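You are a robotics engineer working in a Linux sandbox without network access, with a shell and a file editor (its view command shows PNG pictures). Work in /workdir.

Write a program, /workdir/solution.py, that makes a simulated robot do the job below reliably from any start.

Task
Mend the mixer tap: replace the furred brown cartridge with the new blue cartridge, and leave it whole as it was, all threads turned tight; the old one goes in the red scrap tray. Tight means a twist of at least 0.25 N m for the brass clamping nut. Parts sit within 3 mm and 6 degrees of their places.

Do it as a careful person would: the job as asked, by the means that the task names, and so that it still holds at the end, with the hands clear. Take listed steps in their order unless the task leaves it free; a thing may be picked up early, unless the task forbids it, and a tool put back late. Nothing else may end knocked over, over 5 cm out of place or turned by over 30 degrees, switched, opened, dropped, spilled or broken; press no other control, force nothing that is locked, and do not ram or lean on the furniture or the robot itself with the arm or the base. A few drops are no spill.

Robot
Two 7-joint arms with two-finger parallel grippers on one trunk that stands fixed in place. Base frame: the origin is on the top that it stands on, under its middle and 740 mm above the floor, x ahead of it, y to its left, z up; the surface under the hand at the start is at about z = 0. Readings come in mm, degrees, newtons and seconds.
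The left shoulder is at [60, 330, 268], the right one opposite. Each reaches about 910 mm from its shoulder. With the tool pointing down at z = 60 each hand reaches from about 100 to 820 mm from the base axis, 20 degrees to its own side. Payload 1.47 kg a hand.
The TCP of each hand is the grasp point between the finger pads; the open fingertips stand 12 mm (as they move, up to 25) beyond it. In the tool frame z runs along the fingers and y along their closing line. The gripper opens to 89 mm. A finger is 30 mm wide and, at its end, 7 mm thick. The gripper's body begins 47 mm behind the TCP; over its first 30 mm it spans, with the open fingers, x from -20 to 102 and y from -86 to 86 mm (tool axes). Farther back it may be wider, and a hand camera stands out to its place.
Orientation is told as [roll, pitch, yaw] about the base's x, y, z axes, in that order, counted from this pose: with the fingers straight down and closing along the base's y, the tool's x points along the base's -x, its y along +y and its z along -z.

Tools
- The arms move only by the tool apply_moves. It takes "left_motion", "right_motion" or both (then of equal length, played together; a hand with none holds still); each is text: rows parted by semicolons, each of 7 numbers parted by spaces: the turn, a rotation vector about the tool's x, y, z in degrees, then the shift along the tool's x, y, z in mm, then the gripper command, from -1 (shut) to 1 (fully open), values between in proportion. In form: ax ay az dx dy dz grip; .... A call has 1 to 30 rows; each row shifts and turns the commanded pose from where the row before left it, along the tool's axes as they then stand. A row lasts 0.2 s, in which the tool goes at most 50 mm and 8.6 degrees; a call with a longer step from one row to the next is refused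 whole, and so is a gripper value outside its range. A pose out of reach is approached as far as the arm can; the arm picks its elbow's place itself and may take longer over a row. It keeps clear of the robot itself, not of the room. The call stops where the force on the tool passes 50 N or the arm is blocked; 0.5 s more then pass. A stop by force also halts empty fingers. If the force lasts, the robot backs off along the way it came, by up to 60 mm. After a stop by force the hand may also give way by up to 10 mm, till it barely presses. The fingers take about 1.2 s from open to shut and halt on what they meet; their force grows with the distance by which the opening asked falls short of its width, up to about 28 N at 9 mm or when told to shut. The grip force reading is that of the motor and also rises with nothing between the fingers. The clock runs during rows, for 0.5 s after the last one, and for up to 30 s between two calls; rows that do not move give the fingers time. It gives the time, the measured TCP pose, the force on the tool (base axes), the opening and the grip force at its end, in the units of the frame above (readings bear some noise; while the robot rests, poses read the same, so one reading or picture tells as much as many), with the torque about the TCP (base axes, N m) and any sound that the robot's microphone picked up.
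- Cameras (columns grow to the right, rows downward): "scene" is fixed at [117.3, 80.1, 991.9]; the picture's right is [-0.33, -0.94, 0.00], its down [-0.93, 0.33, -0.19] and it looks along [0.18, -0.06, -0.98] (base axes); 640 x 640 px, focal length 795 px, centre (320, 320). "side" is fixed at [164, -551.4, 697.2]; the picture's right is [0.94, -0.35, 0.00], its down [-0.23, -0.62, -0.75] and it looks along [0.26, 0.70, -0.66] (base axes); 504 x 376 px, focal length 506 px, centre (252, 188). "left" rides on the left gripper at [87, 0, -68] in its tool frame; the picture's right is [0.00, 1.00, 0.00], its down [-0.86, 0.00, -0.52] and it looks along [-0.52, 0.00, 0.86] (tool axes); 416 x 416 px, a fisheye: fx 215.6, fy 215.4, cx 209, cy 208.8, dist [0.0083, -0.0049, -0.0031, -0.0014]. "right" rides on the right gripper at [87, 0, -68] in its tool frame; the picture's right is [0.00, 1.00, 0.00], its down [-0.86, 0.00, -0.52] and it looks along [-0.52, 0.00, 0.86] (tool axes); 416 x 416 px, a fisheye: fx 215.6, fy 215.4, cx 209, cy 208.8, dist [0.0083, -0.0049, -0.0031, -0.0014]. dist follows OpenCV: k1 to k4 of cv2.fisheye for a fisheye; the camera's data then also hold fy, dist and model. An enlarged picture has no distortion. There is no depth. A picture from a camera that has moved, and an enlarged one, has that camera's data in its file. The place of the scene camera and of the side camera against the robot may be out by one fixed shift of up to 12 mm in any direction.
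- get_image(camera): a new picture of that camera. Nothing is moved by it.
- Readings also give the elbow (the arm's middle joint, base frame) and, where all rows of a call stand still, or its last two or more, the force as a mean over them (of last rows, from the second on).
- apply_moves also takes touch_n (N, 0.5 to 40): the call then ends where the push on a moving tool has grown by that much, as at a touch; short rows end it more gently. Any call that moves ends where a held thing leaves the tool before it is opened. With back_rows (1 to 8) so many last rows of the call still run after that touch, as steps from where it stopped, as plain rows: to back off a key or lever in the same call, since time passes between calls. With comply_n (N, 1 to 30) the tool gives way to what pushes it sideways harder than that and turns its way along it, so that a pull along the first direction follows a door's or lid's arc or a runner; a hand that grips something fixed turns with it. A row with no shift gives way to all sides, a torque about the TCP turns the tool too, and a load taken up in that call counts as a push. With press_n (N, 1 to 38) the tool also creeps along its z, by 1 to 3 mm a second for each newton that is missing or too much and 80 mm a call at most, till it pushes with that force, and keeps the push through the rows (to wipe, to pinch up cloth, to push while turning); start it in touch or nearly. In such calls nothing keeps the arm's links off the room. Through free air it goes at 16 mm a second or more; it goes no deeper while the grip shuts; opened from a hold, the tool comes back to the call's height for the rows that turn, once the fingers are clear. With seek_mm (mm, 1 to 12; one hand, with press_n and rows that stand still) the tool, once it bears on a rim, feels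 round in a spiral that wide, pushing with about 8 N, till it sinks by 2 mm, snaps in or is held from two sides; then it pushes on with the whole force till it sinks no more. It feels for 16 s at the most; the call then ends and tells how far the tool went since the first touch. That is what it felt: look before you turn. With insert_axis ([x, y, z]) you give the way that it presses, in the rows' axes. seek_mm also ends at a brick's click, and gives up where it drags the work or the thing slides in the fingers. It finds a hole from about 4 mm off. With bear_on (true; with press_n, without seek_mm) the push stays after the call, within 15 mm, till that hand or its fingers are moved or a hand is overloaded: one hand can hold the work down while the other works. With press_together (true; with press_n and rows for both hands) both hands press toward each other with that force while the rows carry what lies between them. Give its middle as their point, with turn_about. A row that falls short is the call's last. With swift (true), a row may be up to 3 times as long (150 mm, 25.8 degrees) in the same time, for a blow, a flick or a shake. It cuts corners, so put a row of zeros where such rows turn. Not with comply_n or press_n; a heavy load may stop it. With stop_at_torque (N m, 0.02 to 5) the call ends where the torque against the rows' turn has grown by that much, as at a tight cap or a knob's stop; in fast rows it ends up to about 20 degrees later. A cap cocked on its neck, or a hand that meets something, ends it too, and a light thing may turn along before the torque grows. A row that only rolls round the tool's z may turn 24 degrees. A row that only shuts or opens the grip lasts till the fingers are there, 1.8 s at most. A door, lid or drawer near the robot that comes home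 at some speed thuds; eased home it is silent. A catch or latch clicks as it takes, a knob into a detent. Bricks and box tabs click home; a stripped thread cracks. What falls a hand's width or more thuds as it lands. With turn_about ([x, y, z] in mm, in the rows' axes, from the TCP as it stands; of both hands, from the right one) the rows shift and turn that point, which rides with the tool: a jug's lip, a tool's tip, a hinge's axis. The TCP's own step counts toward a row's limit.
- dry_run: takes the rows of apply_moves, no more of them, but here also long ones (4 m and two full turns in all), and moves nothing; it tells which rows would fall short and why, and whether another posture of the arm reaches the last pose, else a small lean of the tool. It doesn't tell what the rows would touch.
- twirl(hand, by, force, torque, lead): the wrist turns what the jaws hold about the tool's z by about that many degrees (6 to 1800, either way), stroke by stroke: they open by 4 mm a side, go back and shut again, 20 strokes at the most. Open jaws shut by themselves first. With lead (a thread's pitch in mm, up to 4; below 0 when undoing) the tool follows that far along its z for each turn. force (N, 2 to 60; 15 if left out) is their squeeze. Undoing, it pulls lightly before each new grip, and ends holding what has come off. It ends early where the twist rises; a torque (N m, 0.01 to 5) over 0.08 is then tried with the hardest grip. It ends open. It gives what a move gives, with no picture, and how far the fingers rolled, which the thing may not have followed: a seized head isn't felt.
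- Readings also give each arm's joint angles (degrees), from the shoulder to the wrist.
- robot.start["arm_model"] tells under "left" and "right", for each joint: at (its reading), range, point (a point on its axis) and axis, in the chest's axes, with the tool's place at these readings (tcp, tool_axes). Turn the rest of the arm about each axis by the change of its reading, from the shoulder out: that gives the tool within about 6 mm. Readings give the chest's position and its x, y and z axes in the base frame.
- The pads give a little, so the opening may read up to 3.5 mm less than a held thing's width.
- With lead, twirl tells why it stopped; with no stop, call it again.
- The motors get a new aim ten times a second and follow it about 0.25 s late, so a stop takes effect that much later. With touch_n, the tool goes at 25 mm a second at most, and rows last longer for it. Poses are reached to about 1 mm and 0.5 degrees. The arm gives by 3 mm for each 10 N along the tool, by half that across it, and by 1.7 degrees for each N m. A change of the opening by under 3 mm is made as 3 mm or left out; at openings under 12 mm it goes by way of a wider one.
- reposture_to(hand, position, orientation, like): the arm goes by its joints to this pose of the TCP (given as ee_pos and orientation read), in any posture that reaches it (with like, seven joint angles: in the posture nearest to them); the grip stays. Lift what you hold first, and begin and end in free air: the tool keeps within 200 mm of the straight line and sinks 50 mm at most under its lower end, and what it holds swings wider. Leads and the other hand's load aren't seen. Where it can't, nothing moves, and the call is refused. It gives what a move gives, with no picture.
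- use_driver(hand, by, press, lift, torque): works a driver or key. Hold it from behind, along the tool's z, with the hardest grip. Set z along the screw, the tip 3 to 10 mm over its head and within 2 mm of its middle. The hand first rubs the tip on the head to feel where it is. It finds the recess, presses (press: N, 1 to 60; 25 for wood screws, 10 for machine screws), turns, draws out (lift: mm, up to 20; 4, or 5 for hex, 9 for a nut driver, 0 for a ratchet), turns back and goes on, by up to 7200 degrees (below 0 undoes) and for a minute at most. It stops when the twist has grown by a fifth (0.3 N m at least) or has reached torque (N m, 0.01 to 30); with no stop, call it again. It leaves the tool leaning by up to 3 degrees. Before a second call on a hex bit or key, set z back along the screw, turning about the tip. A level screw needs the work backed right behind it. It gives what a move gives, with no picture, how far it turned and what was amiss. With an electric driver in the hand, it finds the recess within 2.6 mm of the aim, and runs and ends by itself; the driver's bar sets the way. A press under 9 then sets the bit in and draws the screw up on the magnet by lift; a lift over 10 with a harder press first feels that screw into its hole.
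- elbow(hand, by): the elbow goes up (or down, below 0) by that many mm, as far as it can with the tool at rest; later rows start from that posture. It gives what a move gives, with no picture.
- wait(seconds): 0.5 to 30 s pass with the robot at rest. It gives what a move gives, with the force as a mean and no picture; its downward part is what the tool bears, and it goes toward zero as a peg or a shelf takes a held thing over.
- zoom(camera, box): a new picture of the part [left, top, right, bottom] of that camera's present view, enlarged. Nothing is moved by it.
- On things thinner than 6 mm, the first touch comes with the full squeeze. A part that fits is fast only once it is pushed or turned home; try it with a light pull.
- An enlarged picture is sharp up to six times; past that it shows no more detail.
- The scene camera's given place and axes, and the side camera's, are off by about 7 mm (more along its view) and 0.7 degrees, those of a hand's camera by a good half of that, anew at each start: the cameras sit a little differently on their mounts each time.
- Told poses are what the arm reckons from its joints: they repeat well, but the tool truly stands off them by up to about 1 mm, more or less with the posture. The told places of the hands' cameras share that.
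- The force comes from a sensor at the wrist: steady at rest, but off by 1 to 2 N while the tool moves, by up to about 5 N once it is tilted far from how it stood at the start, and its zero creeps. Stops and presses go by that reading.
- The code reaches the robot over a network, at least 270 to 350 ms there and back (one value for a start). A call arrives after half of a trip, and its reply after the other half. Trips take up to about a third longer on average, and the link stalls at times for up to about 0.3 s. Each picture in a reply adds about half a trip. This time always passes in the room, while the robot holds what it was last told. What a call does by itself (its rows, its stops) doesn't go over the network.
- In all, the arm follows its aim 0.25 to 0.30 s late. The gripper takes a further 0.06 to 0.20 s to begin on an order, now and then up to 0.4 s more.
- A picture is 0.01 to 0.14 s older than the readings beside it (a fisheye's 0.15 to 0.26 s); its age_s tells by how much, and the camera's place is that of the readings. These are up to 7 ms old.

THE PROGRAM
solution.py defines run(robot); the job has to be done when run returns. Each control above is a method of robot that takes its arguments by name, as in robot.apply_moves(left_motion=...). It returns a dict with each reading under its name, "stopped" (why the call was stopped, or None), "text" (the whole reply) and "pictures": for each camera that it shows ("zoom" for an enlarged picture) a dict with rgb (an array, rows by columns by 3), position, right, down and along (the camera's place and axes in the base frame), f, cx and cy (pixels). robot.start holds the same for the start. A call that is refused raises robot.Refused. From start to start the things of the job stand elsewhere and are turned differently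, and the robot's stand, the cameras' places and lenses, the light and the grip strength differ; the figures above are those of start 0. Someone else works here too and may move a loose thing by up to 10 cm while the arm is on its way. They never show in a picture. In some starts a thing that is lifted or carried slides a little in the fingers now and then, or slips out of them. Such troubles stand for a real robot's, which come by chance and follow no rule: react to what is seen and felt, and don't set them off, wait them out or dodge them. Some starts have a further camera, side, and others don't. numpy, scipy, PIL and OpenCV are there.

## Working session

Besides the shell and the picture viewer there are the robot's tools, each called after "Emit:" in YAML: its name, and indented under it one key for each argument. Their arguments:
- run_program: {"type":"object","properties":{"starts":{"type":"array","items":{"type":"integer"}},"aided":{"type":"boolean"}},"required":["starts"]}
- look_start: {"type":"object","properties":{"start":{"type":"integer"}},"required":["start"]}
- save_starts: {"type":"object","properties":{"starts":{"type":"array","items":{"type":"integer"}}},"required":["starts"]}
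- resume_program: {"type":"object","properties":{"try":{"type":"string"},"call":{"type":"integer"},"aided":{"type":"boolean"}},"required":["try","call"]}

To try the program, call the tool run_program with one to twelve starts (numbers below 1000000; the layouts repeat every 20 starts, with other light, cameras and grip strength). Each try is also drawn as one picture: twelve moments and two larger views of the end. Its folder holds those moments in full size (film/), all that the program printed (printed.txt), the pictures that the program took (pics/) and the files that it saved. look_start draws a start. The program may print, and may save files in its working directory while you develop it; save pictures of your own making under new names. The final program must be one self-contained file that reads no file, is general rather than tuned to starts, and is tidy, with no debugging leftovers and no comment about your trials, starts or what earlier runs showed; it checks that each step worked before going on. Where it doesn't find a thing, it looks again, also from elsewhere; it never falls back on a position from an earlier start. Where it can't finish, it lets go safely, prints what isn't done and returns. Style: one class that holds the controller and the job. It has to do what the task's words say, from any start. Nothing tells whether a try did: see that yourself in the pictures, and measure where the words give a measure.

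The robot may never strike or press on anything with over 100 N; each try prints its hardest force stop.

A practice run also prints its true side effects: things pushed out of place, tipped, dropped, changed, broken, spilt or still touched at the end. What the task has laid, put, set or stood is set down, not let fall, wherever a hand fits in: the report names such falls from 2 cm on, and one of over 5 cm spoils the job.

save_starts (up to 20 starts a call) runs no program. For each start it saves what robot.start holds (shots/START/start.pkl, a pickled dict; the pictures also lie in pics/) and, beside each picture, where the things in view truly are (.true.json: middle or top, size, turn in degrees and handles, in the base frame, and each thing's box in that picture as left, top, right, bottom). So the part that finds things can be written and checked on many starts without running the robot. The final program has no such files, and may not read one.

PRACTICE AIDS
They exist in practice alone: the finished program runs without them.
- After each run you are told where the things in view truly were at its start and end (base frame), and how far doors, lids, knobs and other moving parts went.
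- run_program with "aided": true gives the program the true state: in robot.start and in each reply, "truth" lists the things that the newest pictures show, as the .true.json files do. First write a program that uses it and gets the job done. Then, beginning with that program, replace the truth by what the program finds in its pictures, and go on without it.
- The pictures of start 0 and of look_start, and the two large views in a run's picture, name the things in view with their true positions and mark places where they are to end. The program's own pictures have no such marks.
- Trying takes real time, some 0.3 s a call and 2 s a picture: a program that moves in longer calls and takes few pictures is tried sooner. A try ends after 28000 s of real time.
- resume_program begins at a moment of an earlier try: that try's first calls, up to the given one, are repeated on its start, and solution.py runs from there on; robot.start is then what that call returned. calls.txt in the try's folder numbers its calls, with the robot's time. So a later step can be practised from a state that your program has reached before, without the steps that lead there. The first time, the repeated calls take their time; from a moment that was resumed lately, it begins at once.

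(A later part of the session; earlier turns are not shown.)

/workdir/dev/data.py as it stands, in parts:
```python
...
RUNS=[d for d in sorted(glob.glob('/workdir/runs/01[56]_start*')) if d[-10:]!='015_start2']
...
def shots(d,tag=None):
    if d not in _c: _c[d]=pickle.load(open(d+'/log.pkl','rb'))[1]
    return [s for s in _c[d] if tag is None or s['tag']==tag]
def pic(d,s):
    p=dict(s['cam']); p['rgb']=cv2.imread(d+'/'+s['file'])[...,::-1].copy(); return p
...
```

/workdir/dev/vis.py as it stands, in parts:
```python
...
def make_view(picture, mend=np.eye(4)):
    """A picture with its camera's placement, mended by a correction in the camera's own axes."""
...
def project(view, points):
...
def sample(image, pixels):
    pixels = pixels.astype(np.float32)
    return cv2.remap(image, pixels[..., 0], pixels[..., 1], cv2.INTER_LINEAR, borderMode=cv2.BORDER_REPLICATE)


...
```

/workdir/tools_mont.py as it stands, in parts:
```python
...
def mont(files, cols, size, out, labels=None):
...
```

```bash
cd /workdir; cat dev/t6.py; cat dev/t11.py; cat dev/t10.py; cat tools_mont.py; cat runs/016_start5/printed.txt | cut -c1-230 | head -150
```

```text
from data import *
from shapes import *
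cal=pickle.load(open('cal.pkl','rb'))
UPS=dict(cap=2.5,lever=4,ring=2,dome=16,nut=6,blue=42,brown=42)
ims=[]; np.set_printoptions(suppress=True)
for n in ('cap','lever','ring','dome','nut','blue'):
  E=[]
  for d in RUNS:
    for s in shots(d,n+'_over')+shots(d,n+'_up'):
        if s['truth'][n]['tilt']>2: continue
        v=make_view(pic(d,s),cal[d]); T=tpose(s,n); H=tool(s); g=s['gap']
        G=H@pose([0,0,tip(g)+UPS[n]])@np.diag([1.,-1,-1,1])
        oth=[(fingers(g),H)]
        F=free(1.5,0.4,4,0.5,3,6 if n in('lever','blue') else 0); F=np.c_[F[:,:3]@H[:3,:3].T,F[:,3:]@H[:3,:3].T]
        at,w,L=fit(SH[n],G,[v],F,oth)
        at,w,L=fit(SH[n],at,[v],F*0.4,oth)
        T[2,3]=s['truth'][n]['centre'][2]-SH[n].points[:,2].max()/2; T[:2,3]+=cal[d,0][:2]; e=H[:3,:3].T@(at[:3,3]-T[:3,3]); rel=np.linalg.inv(H)@at
        yaw=(np.degrees(np.arctan2(at[1,0],at[0,0]))-(s['truth'][n]['yaw']-90)+90)%180-90
        tilt=np.degrees(np.arcsin(at[:3,2]@H[:3,0]))
        E.append([*e,yaw if n in('lever','blue') else 0,tilt,w,*rel[:2,3]])
        if np.abs(e).max()>2 or abs(E[-1][3])>3 or abs(E[-1][4])>2.5: print('  ',n,d[-8:],s['tag'],np.round(E[-1],2)); ims.append(draw(v,[(SH[n],at)],1,oth))
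  E=np.array(E); print(n,len(E),'mean',np.round(E.mean(0),2),'\n     sd',np.round(E.std(0),2),'minw',E[:,5].min().round(2))
mont(ims[:20],5,340,'../v/a.png')
from data import *
from shapes import *
cal=pickle.load(open('cal.pkl','rb'))
q=dict(x0=-62,x1=62,py=65,pz=24,r=27.5,h=82,nr=18.5,nb=15.5,nh=94,sw=13,sx=103,sz=77)
def build(q):
    g=SimpleNamespace(**q)
    return mesh(block((g.x0,g.x1),(-g.py,g.py),(10,g.pz)),lathe([(0,g.pz),(g.r,g.pz),(g.r,g.h),(g.nr,g.h),(g.nr,g.nh),(g.nb,g.nh),(g.nb,74),(0,74)]),
      place(pose([g.sx,0,g.sz],pitch=-7),block((-80,0),(-g.sw,g.sw),(-18,0))))
def score(sh,at,v,o):
    P,S=outline(sh,at,v,o); pr,ac,L=edge_profiles(v,P,S,8); return (gaussian_filter1d(pr,0.7,axis=1)[:,8]@L)/L.sum()
items=[]
for d in RUNS[2:]:
    s=shots(d,'survey')[0]; T=pose([*axis(s,'cap'),0],yaw=180)
    items.append([make_view(pic(d,s),cal[d]),T,[(SH['lever'],T@pose([0,0,137])),(SH['dome'],T@pose([0,0,82]))],free(1,1,0,0,0,0)])
    for s in shots(d,'brown_seated'): items.append([make_view(pic(d,s),cal[d]),T,[(SH['blue'],T@pose([0,0,74]))],free(1,1,0,0,0,0)])
for it in range(4):
    sh=build(q); ws=[]
    for i in items: i[1],w,L=fit(sh,i[1],[i[0]],i[3],i[2]); ws.append(w)
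    print(np.round(np.mean(ws),3),q,flush=True)
    for key in q:
        ds=np.array([-4,-3,-2,-1.2,-.5,0,.5,1.2,2,3,4])*(1 if it<2 else 0.3)
        sc=[np.mean([score(sh,i[1],i[0],i[2]) for i in items[:14]])-abs(dd)*0.0005 for dd in ds for sh in [build({**q,key:q[key]+dd})]]
        q[key]=round(float(q[key]+ds[np.argmax(sc)]),2)
print(q); sh=build(q)
a=draw(items[0][0],[(sh,items[0][1])],4,items[0][2]); u=(project(items[0][0],place(items[0][1],[20,0,50]))*4).astype(int)
mont([a[max(u[1]-260,0):u[1]+260,u[0]-260:u[0]+260],draw(items[3][0],[(sh,items[3][1])],2,items[3][2])],2,800,'../v/a.png')
from data import *
np.set_printoptions(suppress=True,precision=2,linewidth=200)
R0=np.diag([-1.,1,-1,1]); rec=[]
for d in RUNS:
    log=pickle.load(open(d+'/log.pkl','rb'))[0]
    M=lambda r: pose(r['left_ee_pos'],*r['left_orientation'])@R0
    C=M(log[0][2]); seq=[]
    for i,(name,k,r) in enumerate(log):
        if name=='reposture_to': C=pose(k['position'],*k['orientation'])@R0
        if name!='apply_moves' or 'left_motion' not in k: continue
        rows=np.array([[float(v) for v in row.split()] for row in k['left_motion'].split(';')]); C0=C.copy()
        for row in rows:
            m=np.eye(4); m[:3,:3]=Rotation.from_rotvec(row[:3],degrees=True).as_matrix(); m[:3,3]=row[3:6]; C=C@m
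        e=M(r)[:3,3]-C[:3,3]; kind='free'
        if r['stopped'] and 'lies on the row' in r['stopped']: kind='touch'; C[2,3]=M(r)[2,3]; e[2]=0
        elif r['stopped']: C=M(r); kind='stop'
        elif 'press_n' in k: kind='press'; C[2,3]=M(r)[2,3]
        seq.append((i,kind,np.linalg.norm(rows[-1,3:6]).round(1),np.linalg.norm(C[:3,3]-C0[:3,3]).round(0),e,np.abs(r['left_force']).max()))
    rec.append(seq)
    if d[-7:]=='_start9':
        for q in seq[:62]: print(q)
import cv2, numpy as np, sys
def mont(files, cols, size, out, labels=None):
    ims=[]
    for i,f in enumerate(files):
        im=cv2.imread(f) if isinstance(f,str) else f
        if im is None: im=np.zeros((size,size,3),np.uint8)
        s=size/max(im.shape[:2]); im=cv2.resize(im,None,fx=s,fy=s,interpolation=cv2.INTER_AREA if s<1 else cv2.INTER_CUBIC)
        c=np.zeros((size,size,3),np.uint8); c[:im.shape[0],:im.shape[1]]=im[:size,:size]
        lab=labels[i] if labels else (f[-28:] if isinstance(f,str) else str(i))
        cv2.putText(c,lab,(3,14),0,0.45,(0,0,0),3);cv2.putText(c,lab,(3,14),0,0.45,(0,255,255),1)
        ims.append(c)
    while len(ims)%cols: ims.append(np.zeros((size,size,3),np.uint8))
    cv2.imwrite(out,np.vstack([np.hstack(ims[i:i+cols]) for i in range(0,len(ims),cols)]))
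if __name__=='__main__':
    mont(sys.argv[4:],int(sys.argv[2]),int(sys.argv[3]),sys.argv[1])
t: 11.3
left_ee_pos: [359.9, 260.2, 419.5]
left_orientation: [0.0, 0.0, -0.2]
left_force: [0.0, 0.2, -0.1]
left_ft_torque: [-0.02, 0.0, 0.0]
left_finger_gap: 88.8
left_finger_force: 0.0
left_joint angles: [64.6, -37.8, -30.7, 111.8, -18.7, 101.3, -144.6]
left_elbow: [22.0, 472.1, 527.0]
right_ee_pos: [250.5, -419.7, 420.5]
right_orientation: [0.0, 0.0, 0.0]
right_force: [-0.2, -0.3, 0.2]
right_ft_torque: [0.04, -0.02, -0.01]
right_finger_gap: 88.8
right_finger_force: 0.1
right_joint angles: [44.0, -60.8, -25.2, 119.8, -24.5, 116.3, -160.3]
right_elbow: [-91.9, -508.0, 453.1]
chest position: [-0.0, -0.1, 267.9]
chest axes: [[1.0, 0.0, 0.0], [0.0, 1.0, 0.0], [0.0, 0.0, 1.0]]
5 survey t 13.2 [370.9, 109.7, 339.8] [0.3, 0.0, 0.4] F [0.3, -0.2, -0.2] Tz 0.0 gap 88.8   
7 cal t 15.4 [304.8, 185.2, 225.4] [0.0, -0.1, 0.4] F [-0.1, 0.0, 0.1] Tz 0.0 gap 88.8   
9 cal t 19.3 [304.4, 185.2, 225.3] [-0.1, 0.1, 100.1] F [0.0, 0.0, -0.3] Tz 0.01 gap 88.8   
11 cal t 23.2 [305.3, 185.1, 225.2] [-0.1, -0.1, -159.8] F [0.0, 0.2, -0.3] Tz 0.0 gap 88.8   
13 cal t 25.3 [305.3, 185.4, 235.6] [0.0, -20.2, -160.1] F [-0.6, 0.1, 0.2] Tz 0.02 gap 88.8   
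15 cal t 29.3 [345.1, 184.8, 260.0] [14.9, 0.2, 99.8] F [-0.3, -0.4, 0.8] Tz -0.01 gap 88.8   
20 cap grip t 38.4 [305.1, 184.8, 190.9] [0.0, 0.0, 0.0] F [0.1, 0.4, -0.1] Tz -0.01 gap 18.7   inhand [ 0.1  0.2 21.9] yaw -90 tilt 0
22 cap up t 41.1 [305.4, 184.7, 208.7] [0.0, -0.1, 0.0] F [0.5, 0.1, -0.1] Tz -0.01 gap 18.7  ['heard: pop'] inhand [ 0.4  0.3 21.7] yaw -90 tilt 0
24 cap over t 44.3 [434.7, 390.8, 208.0] [0.0, 0.0, 20.1] F [0.3, -0.1, -0.2] Tz 0.0 gap 18.7   inhand [ 0.6  0.4 22. ] yaw -90 tilt 0
25 cap low t 46.6 [434.8, 390.1, 51.9] [0.0, 0.0, 20.0] F [0.4, -0.2, -0.1] Tz 0.0 gap 18.7   inhand [-0.2 -0.2 21.9] yaw -103 tilt 0
26 cap down t 48.9 [435.0, 389.8, 38.8] [0.0, 0.0, 20.1] F [0.2, 0.0, 0.0] Tz 0.0 gap 18.7 stopped in row 7 (left hand): the force on the tool changed by as much as was asked; the commanded pose now lies on the row's line  inhand 
   parked [435.0, 390.0, 17.0] 0
31 lever grip t 58.1 [304.9, 184.8, 165.3] [0.1, -0.1, 0.1] F [0.1, 0.2, 0.4] Tz 0.0 gap 41.5   inhand [28.9  0.2 13.2] yaw -90 tilt 0
33 lever up t 61.1 [304.9, 184.9, 192.7] [0.1, -0.1, 0.1] F [0.4, 0.2, -0.9] Tz -0.01 gap 41.5  ['heard: pop'] inhand [27.9  0.1 12.7] yaw -90 tilt 0
35 lever over t 63.8 [435.5, 320.6, 192.6] [-0.1, 0.0, 0.0] F [0.0, 0.0, -1.2] Tz -0.01 gap 41.5   inhand [28.5  0.4 13.6] yaw -90 tilt 0
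36 lever low t 66.9 [434.9, 320.3, 52.3] [-0.1, 0.0, 0.0] F [0.2, 0.1, -1.2] Tz 0.0 gap 41.5   inhand [28.9 -0.3 13.3] yaw -90 tilt 0
37 lever down t 69.2 [435.4, 320.0, 38.5] [-0.1, 0.0, 0.1] F [0.1, 0.2, 0.2] Tz 0.0 gap 41.5 stopped in row 7 (left hand): the force on the tool changed by as much as was asked; the commanded pose now lies on the row's line  inhan
   parked [407.0, 320.0, 26.0] 0
42 ring grip t 77.3 [305.6, 185.1, 149.5] [-0.1, 0.0, 0.1] F [0.2, 0.1, 0.1] Tz 0.0 gap 36.0   inhand [ 0.6 -0.1 20.5] yaw -90 tilt 0
44 ring up t 80.5 [304.8, 185.8, 190.6] [-0.1, 0.0, 0.0] F [0.1, 0.0, -0.3] Tz 0.0 gap 36.0   inhand [ 0.8  0.2 20.6] yaw -90 tilt 0
46 ring over t 83.5 [365.7, 390.2, 190.4] [-0.3, 0.1, 20.0] F [-0.1, 0.0, 0.0] Tz -0.01 gap 36.0   inhand [ 0.7  0.2 20.4] yaw -90 tilt 0
47 ring low t 85.3 [365.6, 389.6, 50.5] [-0.1, 0.1, 19.9] F [0.3, 0.4, 0.0] Tz 0.0 gap 36.0   inhand [ 0.4  0.6 20.5] yaw -90 tilt 0
48 ring down t 87.6 [365.8, 389.8, 37.0] [0.1, 0.1, 19.9] F [-0.1, 0.2, 0.4] Tz -0.01 gap 36.0 stopped in row 7 (left hand): the force on the tool changed by as much as was asked; the commanded pose now lies on the row's line  inh
   parked [365.0, 390.0, 16.0] 0
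53 dome grip t 96.8 [305.1, 185.0, 120.2] [0.0, 0.0, -0.2] F [0.1, -0.2, 0.1] Tz -0.01 gap 54.7   inhand [ 0.1 -0.  18.2] yaw -90 tilt 0
55 dome up t 100.8 [305.0, 185.6, 202.7] [-0.1, 0.0, -0.2] F [0.2, 0.0, -0.4] Tz 0.0 gap 54.7  ['heard: pop'] inhand [-0.  -0.6 17.7] yaw -90 tilt 0
57 dome over t 104.1 [359.5, 470.5, 202.3] [-0.1, 0.0, 19.8] F [-0.1, 0.0, -0.2] Tz 0.0 gap 54.7   inhand [ 0.3  0.7 17.3] yaw -90 tilt 0
58 dome low t 105.9 [359.6, 469.7, 62.3] [-0.1, 0.1, 19.8] F [0.2, -0.1, -0.3] Tz 0.0 gap 54.7   inhand [ 0.8 -0.4 18.3] yaw -90 tilt 0
59 dome down t 108.2 [359.7, 469.7, 48.1] [0.0, 0.0, 19.8] F [-0.1, 0.1, 0.6] Tz 0.0 gap 54.7 stopped in row 7 (left hand): the force on the tool changed by as much as was asked; the commanded pose now lies on the row's line  inha
   parked [359.0, 470.0, 30.0] 0
64 nut grip t 117.8 [305.6, 184.7, 116.3] [0.2, 0.2, 0.2] F [0.0, -0.6, 0.1] Tz -0.16 gap 42.5   inhand [ 0.5  0.2 16.3] yaw -90 tilt 0
66 crack t 120.0 [305.6, 184.8, 116.2] [0.1, 0.2, 12.1] F [0.7, -1.7, 0.2] Tz -0.06 gap 42.5   inhand [ 0.5  0.3 15.2] yaw -90 tilt 0
67 undo t 124.9 [305.2, 184.6, 117.3] [-0.1, -0.2, -59.6] F [-3.1, -1.7, -1.3] Tz -0.04 gap 42.5   inhand [ 0.5  0.1 15.3] yaw -90 tilt 0
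71 undo t 137.6 [304.9, 184.7, 119.1] [-0.1, -0.2, -59.6] F [-2.6, -2.0, -2.3] Tz -0.04 gap 42.5   inhand [ 0.3  0.3 16.1] yaw -150 tilt 0
75 undo t 150.4 [305.2, 184.3, 121.8] [-0.1, -0.1, -59.8] F [-1.7, -2.7, -2.1] Tz -0.02 gap 42.5   inhand [ 0.7  0.2 17.8] yaw 150 tilt 0
79 undo t 162.1 [305.2, 184.9, 123.4] [-0.2, -0.2, -119.8] F [-2.2, -1.4, -0.6] Tz 0.01 gap 42.5   inhand [ 0.1 -0.2 18.4] yaw 90 tilt 0
80 nut up t 165.4 [304.7, 185.4, 195.0] [-0.2, -0.1, -119.8] F [0.1, 0.4, -1.0] Tz 0.0 gap 42.5   inhand [ 0.7  0.  18. ] yaw 90 tilt 0
82 nut over t 171.9 [435.2, 464.6, 195.7] [0.3, 0.0, 30.2] F [-0.2, 0.2, -0.9] Tz 0.0 gap 42.5   inhand [-0.   0.4 17.7] yaw 90 tilt 0
83 nut low t 173.9 [435.2, 464.1, 53.8] [0.0, 0.0, 29.8] F [0.0, 0.4, -0.8] Tz 0.0 gap 42.5   inhand [ 0.2  0.  17.8] yaw 90 tilt 0
84 nut down t 176.0 [435.3, 465.5, 42.5] [0.0, -0.1, 29.8] F [-0.1, 0.3, 0.2] Tz 0.01 gap 42.5 stopped in row 6 (left hand): the force on the tool changed by as much as was asked; the commanded pose now lies on the row's line  inh
   parked [435.0, 466.0, 25.0] 0
89 brown grip t 185.7 [305.6, 184.8, 141.4] [0.0, 0.0, 0.2] F [-0.1, 0.2, -0.1] Tz 0.0 gap 20.9   inhand [ 1.6  0.2 28.4] yaw -90 tilt 0
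91 brown up t 188.7 [305.3, 184.5, 173.6] [0.0, 0.0, 0.2] F [0.0, 0.2, -0.4] Tz 0.0 gap 20.9   inhand [ 2.3  0.5 28.6] yaw -90 tilt 0
95 over tray t 193.8 [190.1, -10.7, 200.0] [-0.1, 0.1, 90.2] F [0.4, 0.4, -0.9] Tz 0.01 gap 20.9   inhand [ 2.3  0.2 28. ] yaw -90 tilt 0
   tray {'name': 'red scrap tray', 'centre': [190.0, -11.0, 24.0], 'size': [110.0, 90.0, 30.0], 'yaw': 166.0, 'tilt': 8, 'foot_top_z': [0.0, 47.0]}
97 over tray t 195.6 [190.5, -10.4, 148.9] [0.0, -0.1, 90.0] F [0.1, 0.5, -0.5] Tz 0.0 gap 20.9   inhand [ 2.6 -0.5 27.9] yaw -90 tilt 0
   tray {'name': 'red scrap tray', 'centre': [190.0, -11.0, 24.0], 'size': [110.0, 90.0, 30.0], 'yaw': 166.0, 'tilt': 8, 'foot_top_z': [0.0, 47.0]}
99 brown over t 197.1 [190.3, -10.6, 149.4] [0.0, -0.1, 90.0] F [0.0, 0.4, -0.5] Tz 0.01 gap 20.9   inhand [ 2.4 -0.7 28.4] yaw -90 tilt 0
100 brown low t 198.4 [190.3, -11.1, 95.3] [0.0, -0.1, 90.0] F [0.0, 0.3, -0.5] Tz 0.01 gap 20.9   inhand [ 1.9 -0.7 28.3] yaw -90 tilt 0
101 brown down t 200.7 [190.4, -11.7, 81.5] [-0.1, -0.1, 90.0] F [0.0, 0.1, 0.5] Tz 0.01 gap 20.9 stopped in row 7 (left hand): the force on the tool changed by as much as was asked; the commanded pose now lies on the row's line  
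   parked [179.0, -13.0, 51.0] 8
   seen blue [328.0, 78.0, 49.0] 58.0 0
   at grip [329.0, 78.0, 49.0]
109 blue grip t 211.7 [327.2, 79.1, 77.2] [0.1, -0.2, 147.9] F [-0.1, 0.1, -0.2] Tz 0.01 gap 20.9   inhand [ 2.2 -0.1 28.2] yaw -90 tilt 0
110 blue lifted t 213.5 [326.8, 79.1, 199.9] [0.1, 0.0, 147.9] F [0.0, 0.3, -0.6] Tz 0.01 gap 20.9   inhand [ 1.6  0.2 27.9] yaw -90 tilt 0
112 blue over t 218.9 [305.1, 184.5, 173.4] [0.0, -0.1, 0.2] F [0.1, 0.0, -0.7] Tz 0.0 gap 20.9   inhand [ 1.1  0.5 28.4] yaw -89 tilt 0
114 blue touch t 222.0 [305.2, 184.6, 141.2] [-0.1, -0.1, 0.2] F [-0.1, 0.4, 0.3] Tz 0.0 gap 20.9 stopped in row 8 (left hand): the force on the tool changed by as much as was asked; the commanded pose now lies on the row's line  
115 blue press t 224.5 [305.5, 184.4, 141.1] [0.0, -0.1, 0.2] F [-1.9, 1.4, 5.4] Tz 0.0 gap 20.9   inhand [ 1.6 -0.4 28.1] yaw -89 tilt 0
   fitted {'name': 'new blue cartridge', 'centre': [304.0, 185.0, 113.0], 'size': [30.0, 33.0, 78.0], 'yaw': -90.0, 'tilt': 0, 'foot_top_z': [74.0, 153.0]}
   seen nut [435.0, 466.0, 25.0] 120.0 0
   at grip [435.0, 466.0, 25.0]
122 nut grip t 235.7 [435.1, 465.6, 40.2] [0.0, 0.0, 29.8] F [0.0, 0.6, 0.0] Tz 0.0 gap 42.5   inhand [-0.1  0.4 15.2] yaw 90 tilt 0
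123 nut lifted t 237.8 [435.4, 465.4, 200.2] [0.0, 0.0, 29.8] F [0.3, 0.5, -0.8] Tz 0.0 gap 42.5   inhand [ 0.5 -0.1 15.2] yaw 90 tilt 0
126 nut over t 247.0 [304.4, 185.4, 193.5] [0.2, -0.2, -48.3] F [-0.1, 0.4, -0.8] Tz 0.0 gap 42.5   inhand [ 0.8  0.  15.5] yaw 90 tilt 0
128 nut touch t 250.8 [304.8, 185.4, 142.6] [0.2, -0.2, -48.4] F [-0.2, 0.3, 0.4] Tz -0.01 gap 42.5 stopped in row 12 (left hand): the force on the tool changed by as much as was asked; the commanded pose now lies on the row's lin
129 screw t 256.7 [305.3, 185.2, 120.0] [-0.4, -0.1, 11.5] F [-0.1, -2.9, 4.2] Tz -0.02 gap 42.5   inhand [ 0.4 -0.  16. ] yaw 90 tilt 0
     {'name': 'brass clamping nut', 'centre': [305.0, 185.0, 104.0], 'size': [43.0, 49.0, 29.0], 'yaw': 102.0, 'tilt': 0, 'foot_top_z': [90.0, 119.0]}
133 screw t 271.0 [304.6, 184.8, 116.7] [0.0, 0.0, 11.6] F [-1.7, 1.7, 6.5] Tz 0.05 gap 42.5   inhand [-0.4  0.1 13.7] yaw 149 tilt 0
     {'name': 'brass clamping nut', 'centre': [305.0, 185.0, 103.0], 'size': [43.0, 49.0, 29.0], 'yaw': 161.0, 'tilt': 0, 'foot_top_z': [89.0, 118.0]}
137 screw t 284.8 [304.2, 184.9, 113.5] [-0.1, 0.1, 11.8] F [-1.4, -2.9, 1.4] Tz -0.05 gap 42.5   inhand [-0.8 -0.  11.5] yaw -150 tilt 0
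     {'name': 'brass clamping nut', 'centre': [305.0, 185.0, 102.0], 'size': [43.0, 49.0, 29.0], 'yaw': -138.0, 'tilt': 0, 'foot_top_z': [87.0, 116.0]}
142 screw t 302.5 [304.4, 184.9, 110.6] [-0.1, 0.2, 11.5] F [-4.5, -1.3, 4.8] Tz 0.02 gap 42.5   inhand [-0.6 -0.   9.6] yaw -90 tilt 0
     {'name': 'brass clamping nut', 'centre': [305.0, 185.0, 101.0], 'size': [43.0, 49.0, 29.0], 'yaw': -78.0, 'tilt': 0, 'foot_top_z': [86.0, 115.0]}
146 screw t 313.2 [305.4, 185.6, 109.0] [-0.1, -0.1, -107.0] F [-2.1, 0.4, 2.9] Tz -0.53 gap 42.5 stopped in row 10 (left hand): the torque grew by the amount asked; the commanded pose is now the measured one  inhand [-0.7 -0.2  9
     {'name': 'brass clamping nut', 'centre': [305.0, 185.0, 100.0], 'size': [43.0, 49.0, 29.0], 'yaw': -137.0, 'tilt': 0, 'foot_top_z': [86.0, 115.0]}
147 tight t 314.3 [305.4, 185.7, 109.0] [-0.2, -0.1, -106.7] F [-5.1, 1.4, 6.0] Tz 0.16 gap 42.5   inhand [-0.8 -0.2  9. ] yaw -30 tilt 0
148 tight t 315.4 [305.4, 185.7, 108.9] [-0.2, -0.1, -107.8] F [0.1, -1.5, 0.5] Tz 0.63 gap 42.5   inhand [-0.8 -0.1  8.9] yaw -30 tilt 0
149 tight t 316.5 [305.4, 185.7, 108.9] [-0.2, -0.1, -109.1] F [-0.2, -0.1, 0.3] Tz 0.55 gap 42.7   inhand [-0.8 -0.1  8.9] yaw -30 tilt 0
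   fitted {'name': 'brass clamping nut', 'centre': [305.0, 185.0, 100.0], 'size': [43.0, 49.0, 29.0], 'yaw': -139.0, 'tilt': 0, 'foot_top_z': [86.0, 115.0]}
   seen dome [359.0, 470.0, 30.0] -70.0 0
   at grip [359.0, 470.0, 30.0]
157 dome grip t 332.5 [359.2, 470.2, 48.6] [-0.1, 0.0, 19.7] F [-0.2, 0.1, 0.2] Tz 0.0 gap 54.7   inhand [ 0.3 -0.1 18.6] yaw -90 tilt 0
158 dome lifted t 334.6 [359.1, 470.6, 202.6] [-0.1, 0.0, 19.7] F [-0.1, 0.1, 0.0] Tz -0.01 gap 54.7   inhand [ 0.3 -0.5 18.6] yaw -90 tilt 0
160 dome over t 338.2 [303.3, 185.8, 202.3] [0.0, 0.0, -0.3] F [-0.1, 0.0, -0.6] Tz 0.0 gap 54.5   inhand [ 0.3  0.2 18.3] yaw -83 tilt 0
162 dome touch t 342.1 [304.1, 185.5, 147.6] [-0.1, -0.1, -0.2] F [0.5, -0.3, -0.6] Tz 0.0 gap 54.5 stopped in row 13 (left hand): the force on the tool changed by as much as was asked; the commanded pose now lies on the row's lin
163 dome press t 344.7 [305.5, 185.1, 118.6] [-0.1, -0.3, -0.3] F [-4.4, 5.5, 20.9] Tz -0.08 gap 54.5  ['heard: snap'] inhand [ 0.6 -0.1 16.6] yaw -82 tilt 0
   fitted {'name': 'chrome dome cover', 'centre': [305.0, 185.0, 102.0], 'size': [55.0, 55.0, 40.0], 'yaw': -82.0, 'tilt': 0, 'foot_top_z': [82.0, 123.0]}
   seen ring [365.0, 390.0, 16.0] -70.0 0
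   at grip [365.0, 390.0, 16.0]
170 ring grip t 354.8 [365.4, 390.4, 37.1] [0.0, 0.1, 19.8] F [-0.1, 0.1, 0.5] Tz 0.0 gap 36.0   inhand [ 0.5 -0.2 21.1] yaw -90 tilt 0
171 ring lifted t 357.1 [365.7, 389.1, 199.5] [0.1, 0.1, 19.8] F [-0.2, 0.2, 0.0] Tz 0.0 gap 36.0   inhand [ 0.7  0.1 20.5] yaw -90 tilt 1
173 ring over t 360.3 [304.8, 185.9, 190.6] [-0.3, 0.0, -0.2] F [-0.1, 0.1, -0.3] Tz -0.01 gap 36.0   inhand [ 0.8  0.2 20.6] yaw -90 tilt 0
175 ring touch t 363.2 [305.2, 185.5, 162.8] [-0.3, 0.0, -0.1] F [0.3, -0.2, 0.0] Tz -0.01 gap 36.0 stopped in row 8 (left hand): the force on the tool changed by as much as was asked; the commanded pose now lies on the row's line
176 ring press t 365.7 [305.5, 185.4, 153.5] [-0.2, 0.0, -0.1] F [0.5, -0.7, 0.1] Tz 0.01 gap 36.0   inhand [ 0.5  0.7 20.5] yaw -90 tilt 1
177 ring seek t 374.9 [305.7, 183.9, 149.4] [-0.2, 0.2, -0.3] F [0.0, 0.9, 1.3] Tz 0.0 gap 36.0 stopped in row 8 (left hand): it sank and bears again, or is held from two sides; the commanded pose is now the measured one  inhand [
   fitted {'name': 'yellow limit ring', 'centre': [305.0, 184.0, 129.0], 'size': [36.0, 36.0, 12.0], 'yaw': -90.0, 'tilt': 0, 'foot_top_z': [123.0, 135.0]}
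   seen lever [407.0, 320.0, 26.0] -90.0 0
   at grip [407.0, 320.0, 26.0]
184 lever grip t 385.2 [435.4, 320.2, 37.8] [-0.1, 0.3, 0.1] F [-0.5, 0.1, 0.2] Tz 0.0 gap 41.5   inhand [28.3 -0.1 11.9] yaw -90 tilt 0
185 lever lifted t 387.2 [434.5, 320.0, 199.1] [0.0, 0.3, 0.1] F [-0.3, -0.3, -1.1] Tz -0.01 gap 41.5   inhand [28.4  0.  12.2] yaw -90 tilt 0
187 lever over t 390.2 [305.4, 184.7, 192.7] [-0.1, 0.3, 0.1] F [-0.1, 0.0, -1.1] Tz 0.0 gap 41.5   inhand [28.3  0.4 12.8] yaw -90 tilt 0
189 lever touch t 393.0 [305.6, 185.2, 165.6] [-0.1, 0.3, 0.1] F [-1.4, 0.5, 1.1] Tz 0.0 gap 41.5 stopped in row 8 (left hand): the force on the tool changed by as much as was asked; the commanded pose now lies on the row's line  
190 lever press t 395.5 [307.6, 184.9, 158.2] [-0.1, 0.0, 0.2] F [-6.6, 7.7, 22.2] Tz 0.0 gap 41.5  ['heard: snap'] inhand [30.6  0.2  6.2] yaw -90 tilt 0
   fitted {'name': 'chrome tap lever', 'centre': [277.0, 185.0, 152.0], 'size': [42.0, 99.0, 31.0], 'yaw': -90.0, 'tilt': 0, 'foot_top_z': [137.0, 168.0]}
   seen cap [435.0, 390.0, 17.0] -83.0 0
   at grip [435.0, 390.0, 18.0]
197 cap grip t 405.7 [435.3, 389.7, 38.0] [0.3, 0.2, 19.7] F [-0.1, 0.2, -0.1] Tz 0.0 gap 18.7   inhand [ 0.1  0.3 20. ] yaw -103 tilt 0
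198 cap lifted t 407.8 [435.0, 390.0, 208.0] [0.3, 0.0, 19.8] F [-0.3, -0.3, -0.3] Tz -0.01 gap 18.7   inhand [ 0.  -0.1 21. ] yaw -103 tilt 0
200 cap over t 411.1 [305.4, 184.5, 207.9] [-0.1, 0.1, -0.2] F [-0.2, 0.0, 0.1] Tz 0.0 gap 18.7   inhand [ 0.4  0.5 20.9] yaw -103 tilt 1
202 cap touch t 413.6 [305.6, 184.7, 190.3] [0.0, 0.1, -0.1] F [-0.4, 0.2, 1.2] Tz 0.0 gap 18.7 stopped in row 6 (left hand): the force on the tool changed by as much as was asked; the commanded pose now lies on the row's line  in
203 cap press t 416.1 [305.8, 184.9, 188.8] [0.0, 0.0, -0.1] F [-7.1, 4.5, 17.8] Tz 0.0 gap 18.7  ['heard: snap'] inhand [ 0.8  0.1 19.8] yaw -103 tilt 0
   fitted {'name': 'black lever cap', 'centre': [305.0, 185.0, 169.0], 'size': [19.0, 19.0, 14.0], 'yaw': -103.0, 'tilt': 0, 'foot_top_z': [162.0, 176.0]}
```

View /workdir/start0/pics/000_scene.png

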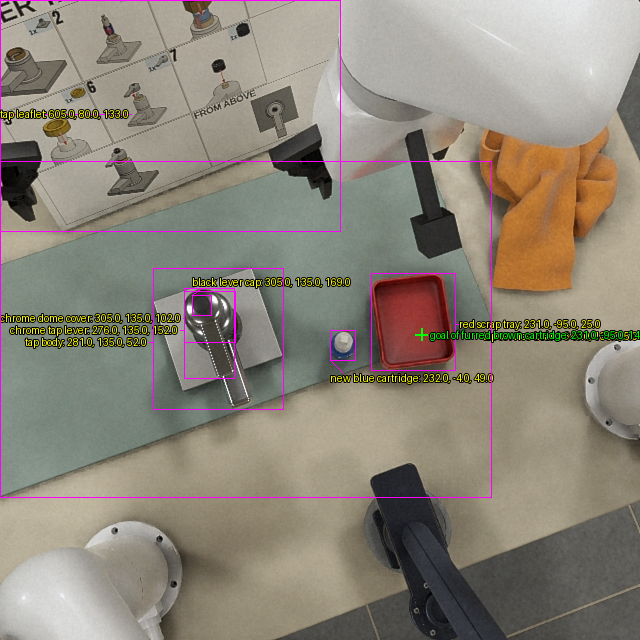

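```bash
cd /workdir; python tools_mont.py v/a.png 4 416 runs/016_start2/*survey.png runs/016_start8/*survey.png runs/016_start11/*survey.png runs/016_start12/*survey.png runs/016_start13/*survey.png runs/016_start14/*survey.png runs/015_start4/*survey.png; ls runs/016_start8 | tr '\n' ' '
```

```text
000_scene.png 001_survey.png 002_cal.png 003_cal.png 004_cal.png 005_cal.png 006_cal.png 007_cap_seated.png 008_cap_gripped.png 009_cap_up.png 010_cap_parked.png 011_lever_seated.png 012_lever_gripped.png 013_lever_up.png 014_lever_parked.png 015_ring_seated.png 016_ring_gripped.png 017_ring_up.png 018_ring_parked.png 019_dome_seated.png 020_dome_gripped.png 021_dome_up.png 022_dome_parked.png 023_nut_seated.png 024_nut_gripped.png 025_nut_up.png 026_nut_parked.png 027_brown_seated.png 028_brown_gripped.png 029_brown_up.png 030_find_tray.png 031_tray.png 032_tray.png 033_brown_parked.png 034_find_blue.png 035_blue_hover.png 036_blue_stand.png 037_blue_lifted.png 038_blue_over.png 039_blue_fitted.png 040_nut_hover.png 041_nut_stand.png 042_nut_lifted.png 043_nut_over.png 044_nut_fitted.png 045_dome_hover.png 046_dome_stand.png 047_dome_lifted.png 048_dome_over.png 049_dome_fitted.png 050_ring_hover.png 051_ring_stand.png 052_ring_lifted.png 053_ring_over.png 054_ring_fitted.png 055_lever_hover.png 056_lever_stand.png 057_lost.png 058_survey.png 059_scene.png calls.txt film film.png log.pkl pics printed.txt solution.py 
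```

View /workdir/v/a.png

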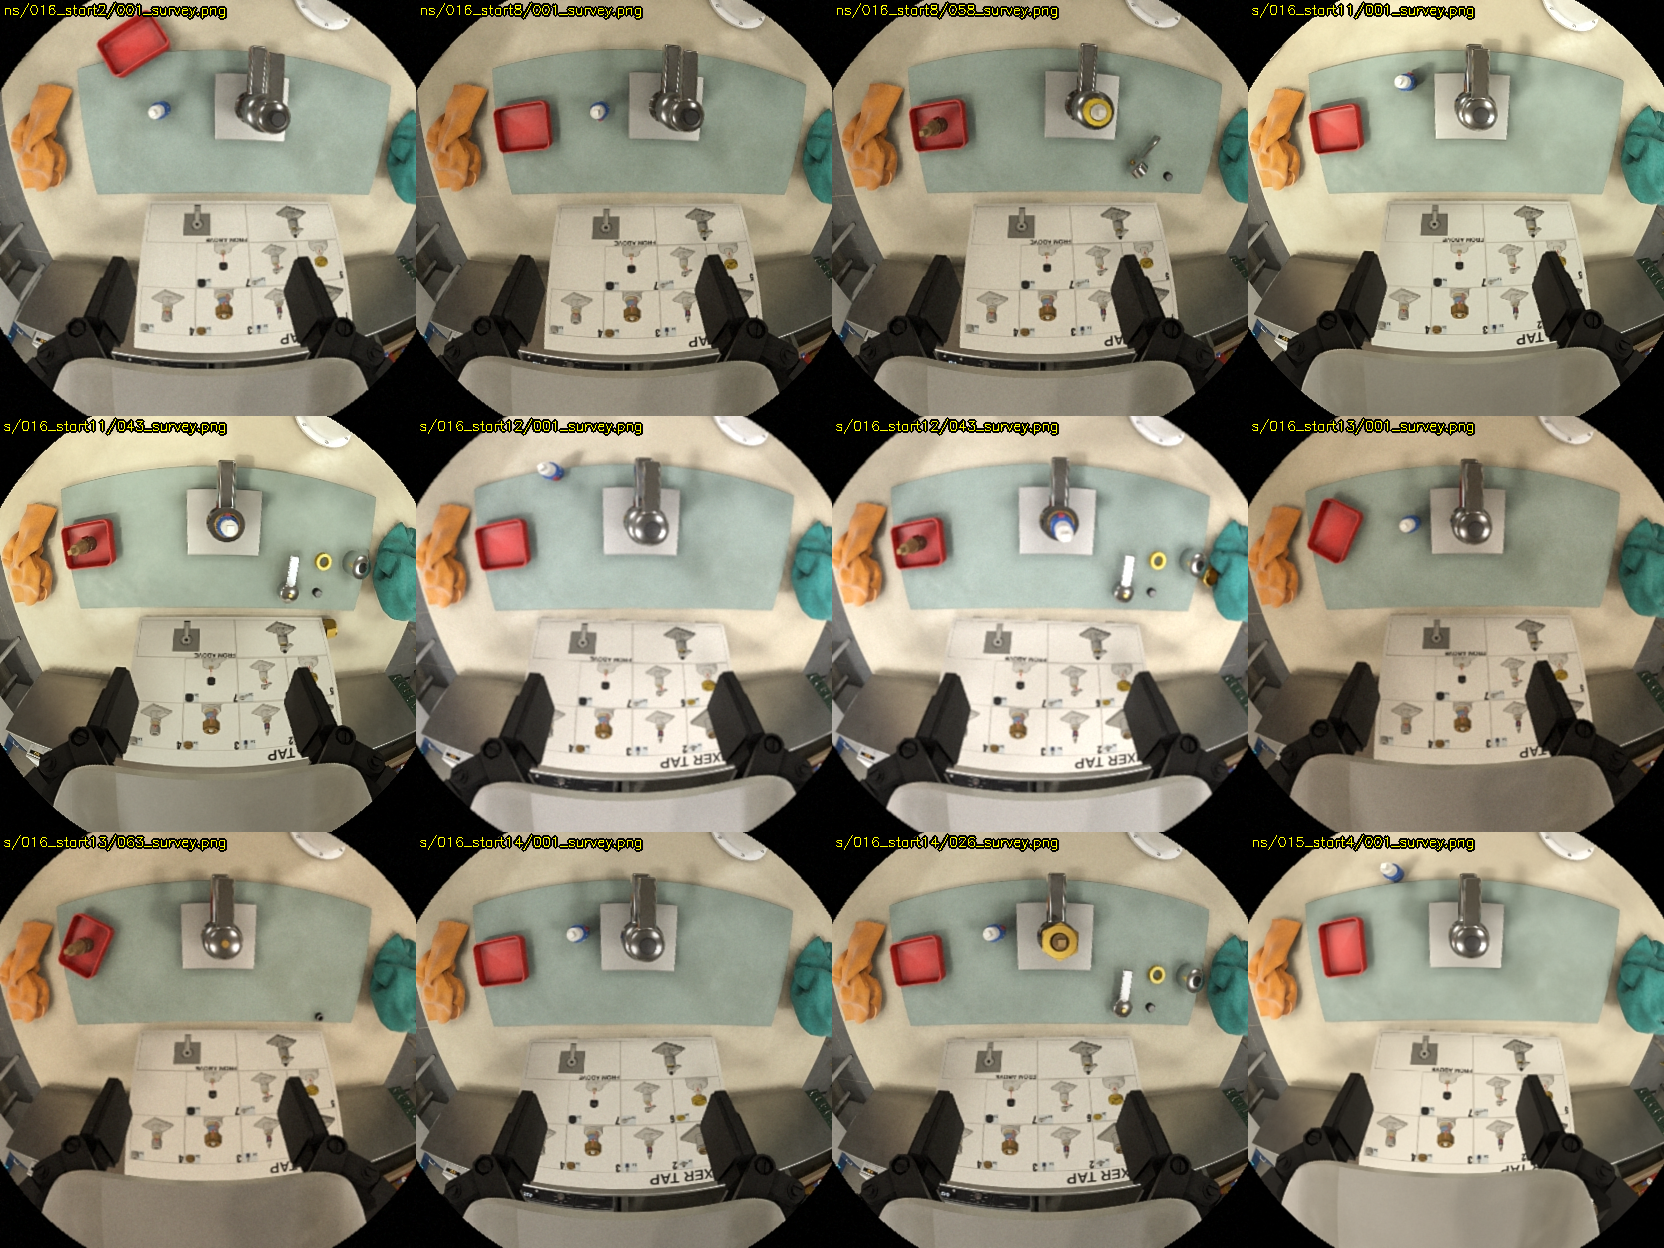

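```bash
cd /workdir/dev; cat > t12.py <<'E'
from data import *
from shapes import *
cal=pickle.load(open('cal.pkl','rb'))
st=pickle.load(open('../shots/0/start.pkl','rb')); m=st['arm_model']['left']
print({k:(v if k!='joints' else None) for k,v in m.items()})
for j in m.get('joints',[]): print(j)
G=np.stack(np.meshgrid(np.arange(0,720,2.),np.arange(-400,680,2.),indexing='ij'),2)
ims=[]
for d in RUNS[::2]:
    s=shots(d,'survey')[0]; v=make_view(pic(d,s),cal[d])
    P=np.dstack([G,np.full(G.shape[:2],10.)]); rgb=sample(v.rgb,project(v,P))
    ims.append(rgb[::-1,::-1,::-1].astype(np.uint8))
    L=np.log(cv2.GaussianBlur(rgb,(0,0),1)+12); c=np.dstack([L[...,0]-L[...,1],L[...,2]-L[...,1]])
    ims.append(np.clip(np.dstack([c[...,1]*600+200,L[...,1]*0+128,c[...,0]*600+128]),0,255).astype(np.uint8)[::-1,::-1])
    if d==RUNS[0]: print(c[(231)//2,(-95+400)//2])
cv2.imwrite('../v/a.png',np.vstack([np.hstack(ims[i:i+4]) for i in (0,4,8)])[::1,::1])
d=RUNS[3]
mont([d+'/'+shots(d,t)[0]['file'] for t in('blue_stand','blue_over','brown_seated','tray','dome_over','lever_over','nut_over','cap_over')],4,400,'../v/b.png')
E
python t12.py
```

```text
{'at': [70.93, -40.27, -36.19, 112.2, -22.94, 101.11, -142.92], 'range': [[-175.0, 175.0], [-116.0, 118.0], [-175.0, 175.0], [-3.0, 181.0], [-175.0, 175.0], [-95.0, 178.0], [-175.0, 175.0]], 'point': [[60.0, 330.0, 0.0], [60.0, 330.0, 0.0], [-1.9, 509.0, 223.6], [38.0, 488.6, 251.0], [313.1, 318.6, 387.7], [313.1, 318.6, 387.7], [374.0, 272.7, 290.9]], 'axis': [[0.0, 0.0, -1.0], [0.9451, 0.3267, 0.0], [0.2112, -0.611, -0.763], [0.6156, 0.6895, -0.3817], [-0.7828, 0.591, -0.1948], [0.6025, 0.7981, 0.0006], [-0.0021, 0.0008, 1.0]], 'slides': [False, False, False, False, False, False, False], 'tcp': [374.3, 272.6, 141.1], 'tool_axes': [[-1.0,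 -0.0005, -0.0021], [-0.0005, 1.0, -0.0008], [0.0021, -0.0008, -1.0]]}
[-0.05813789 -0.14602709]
```

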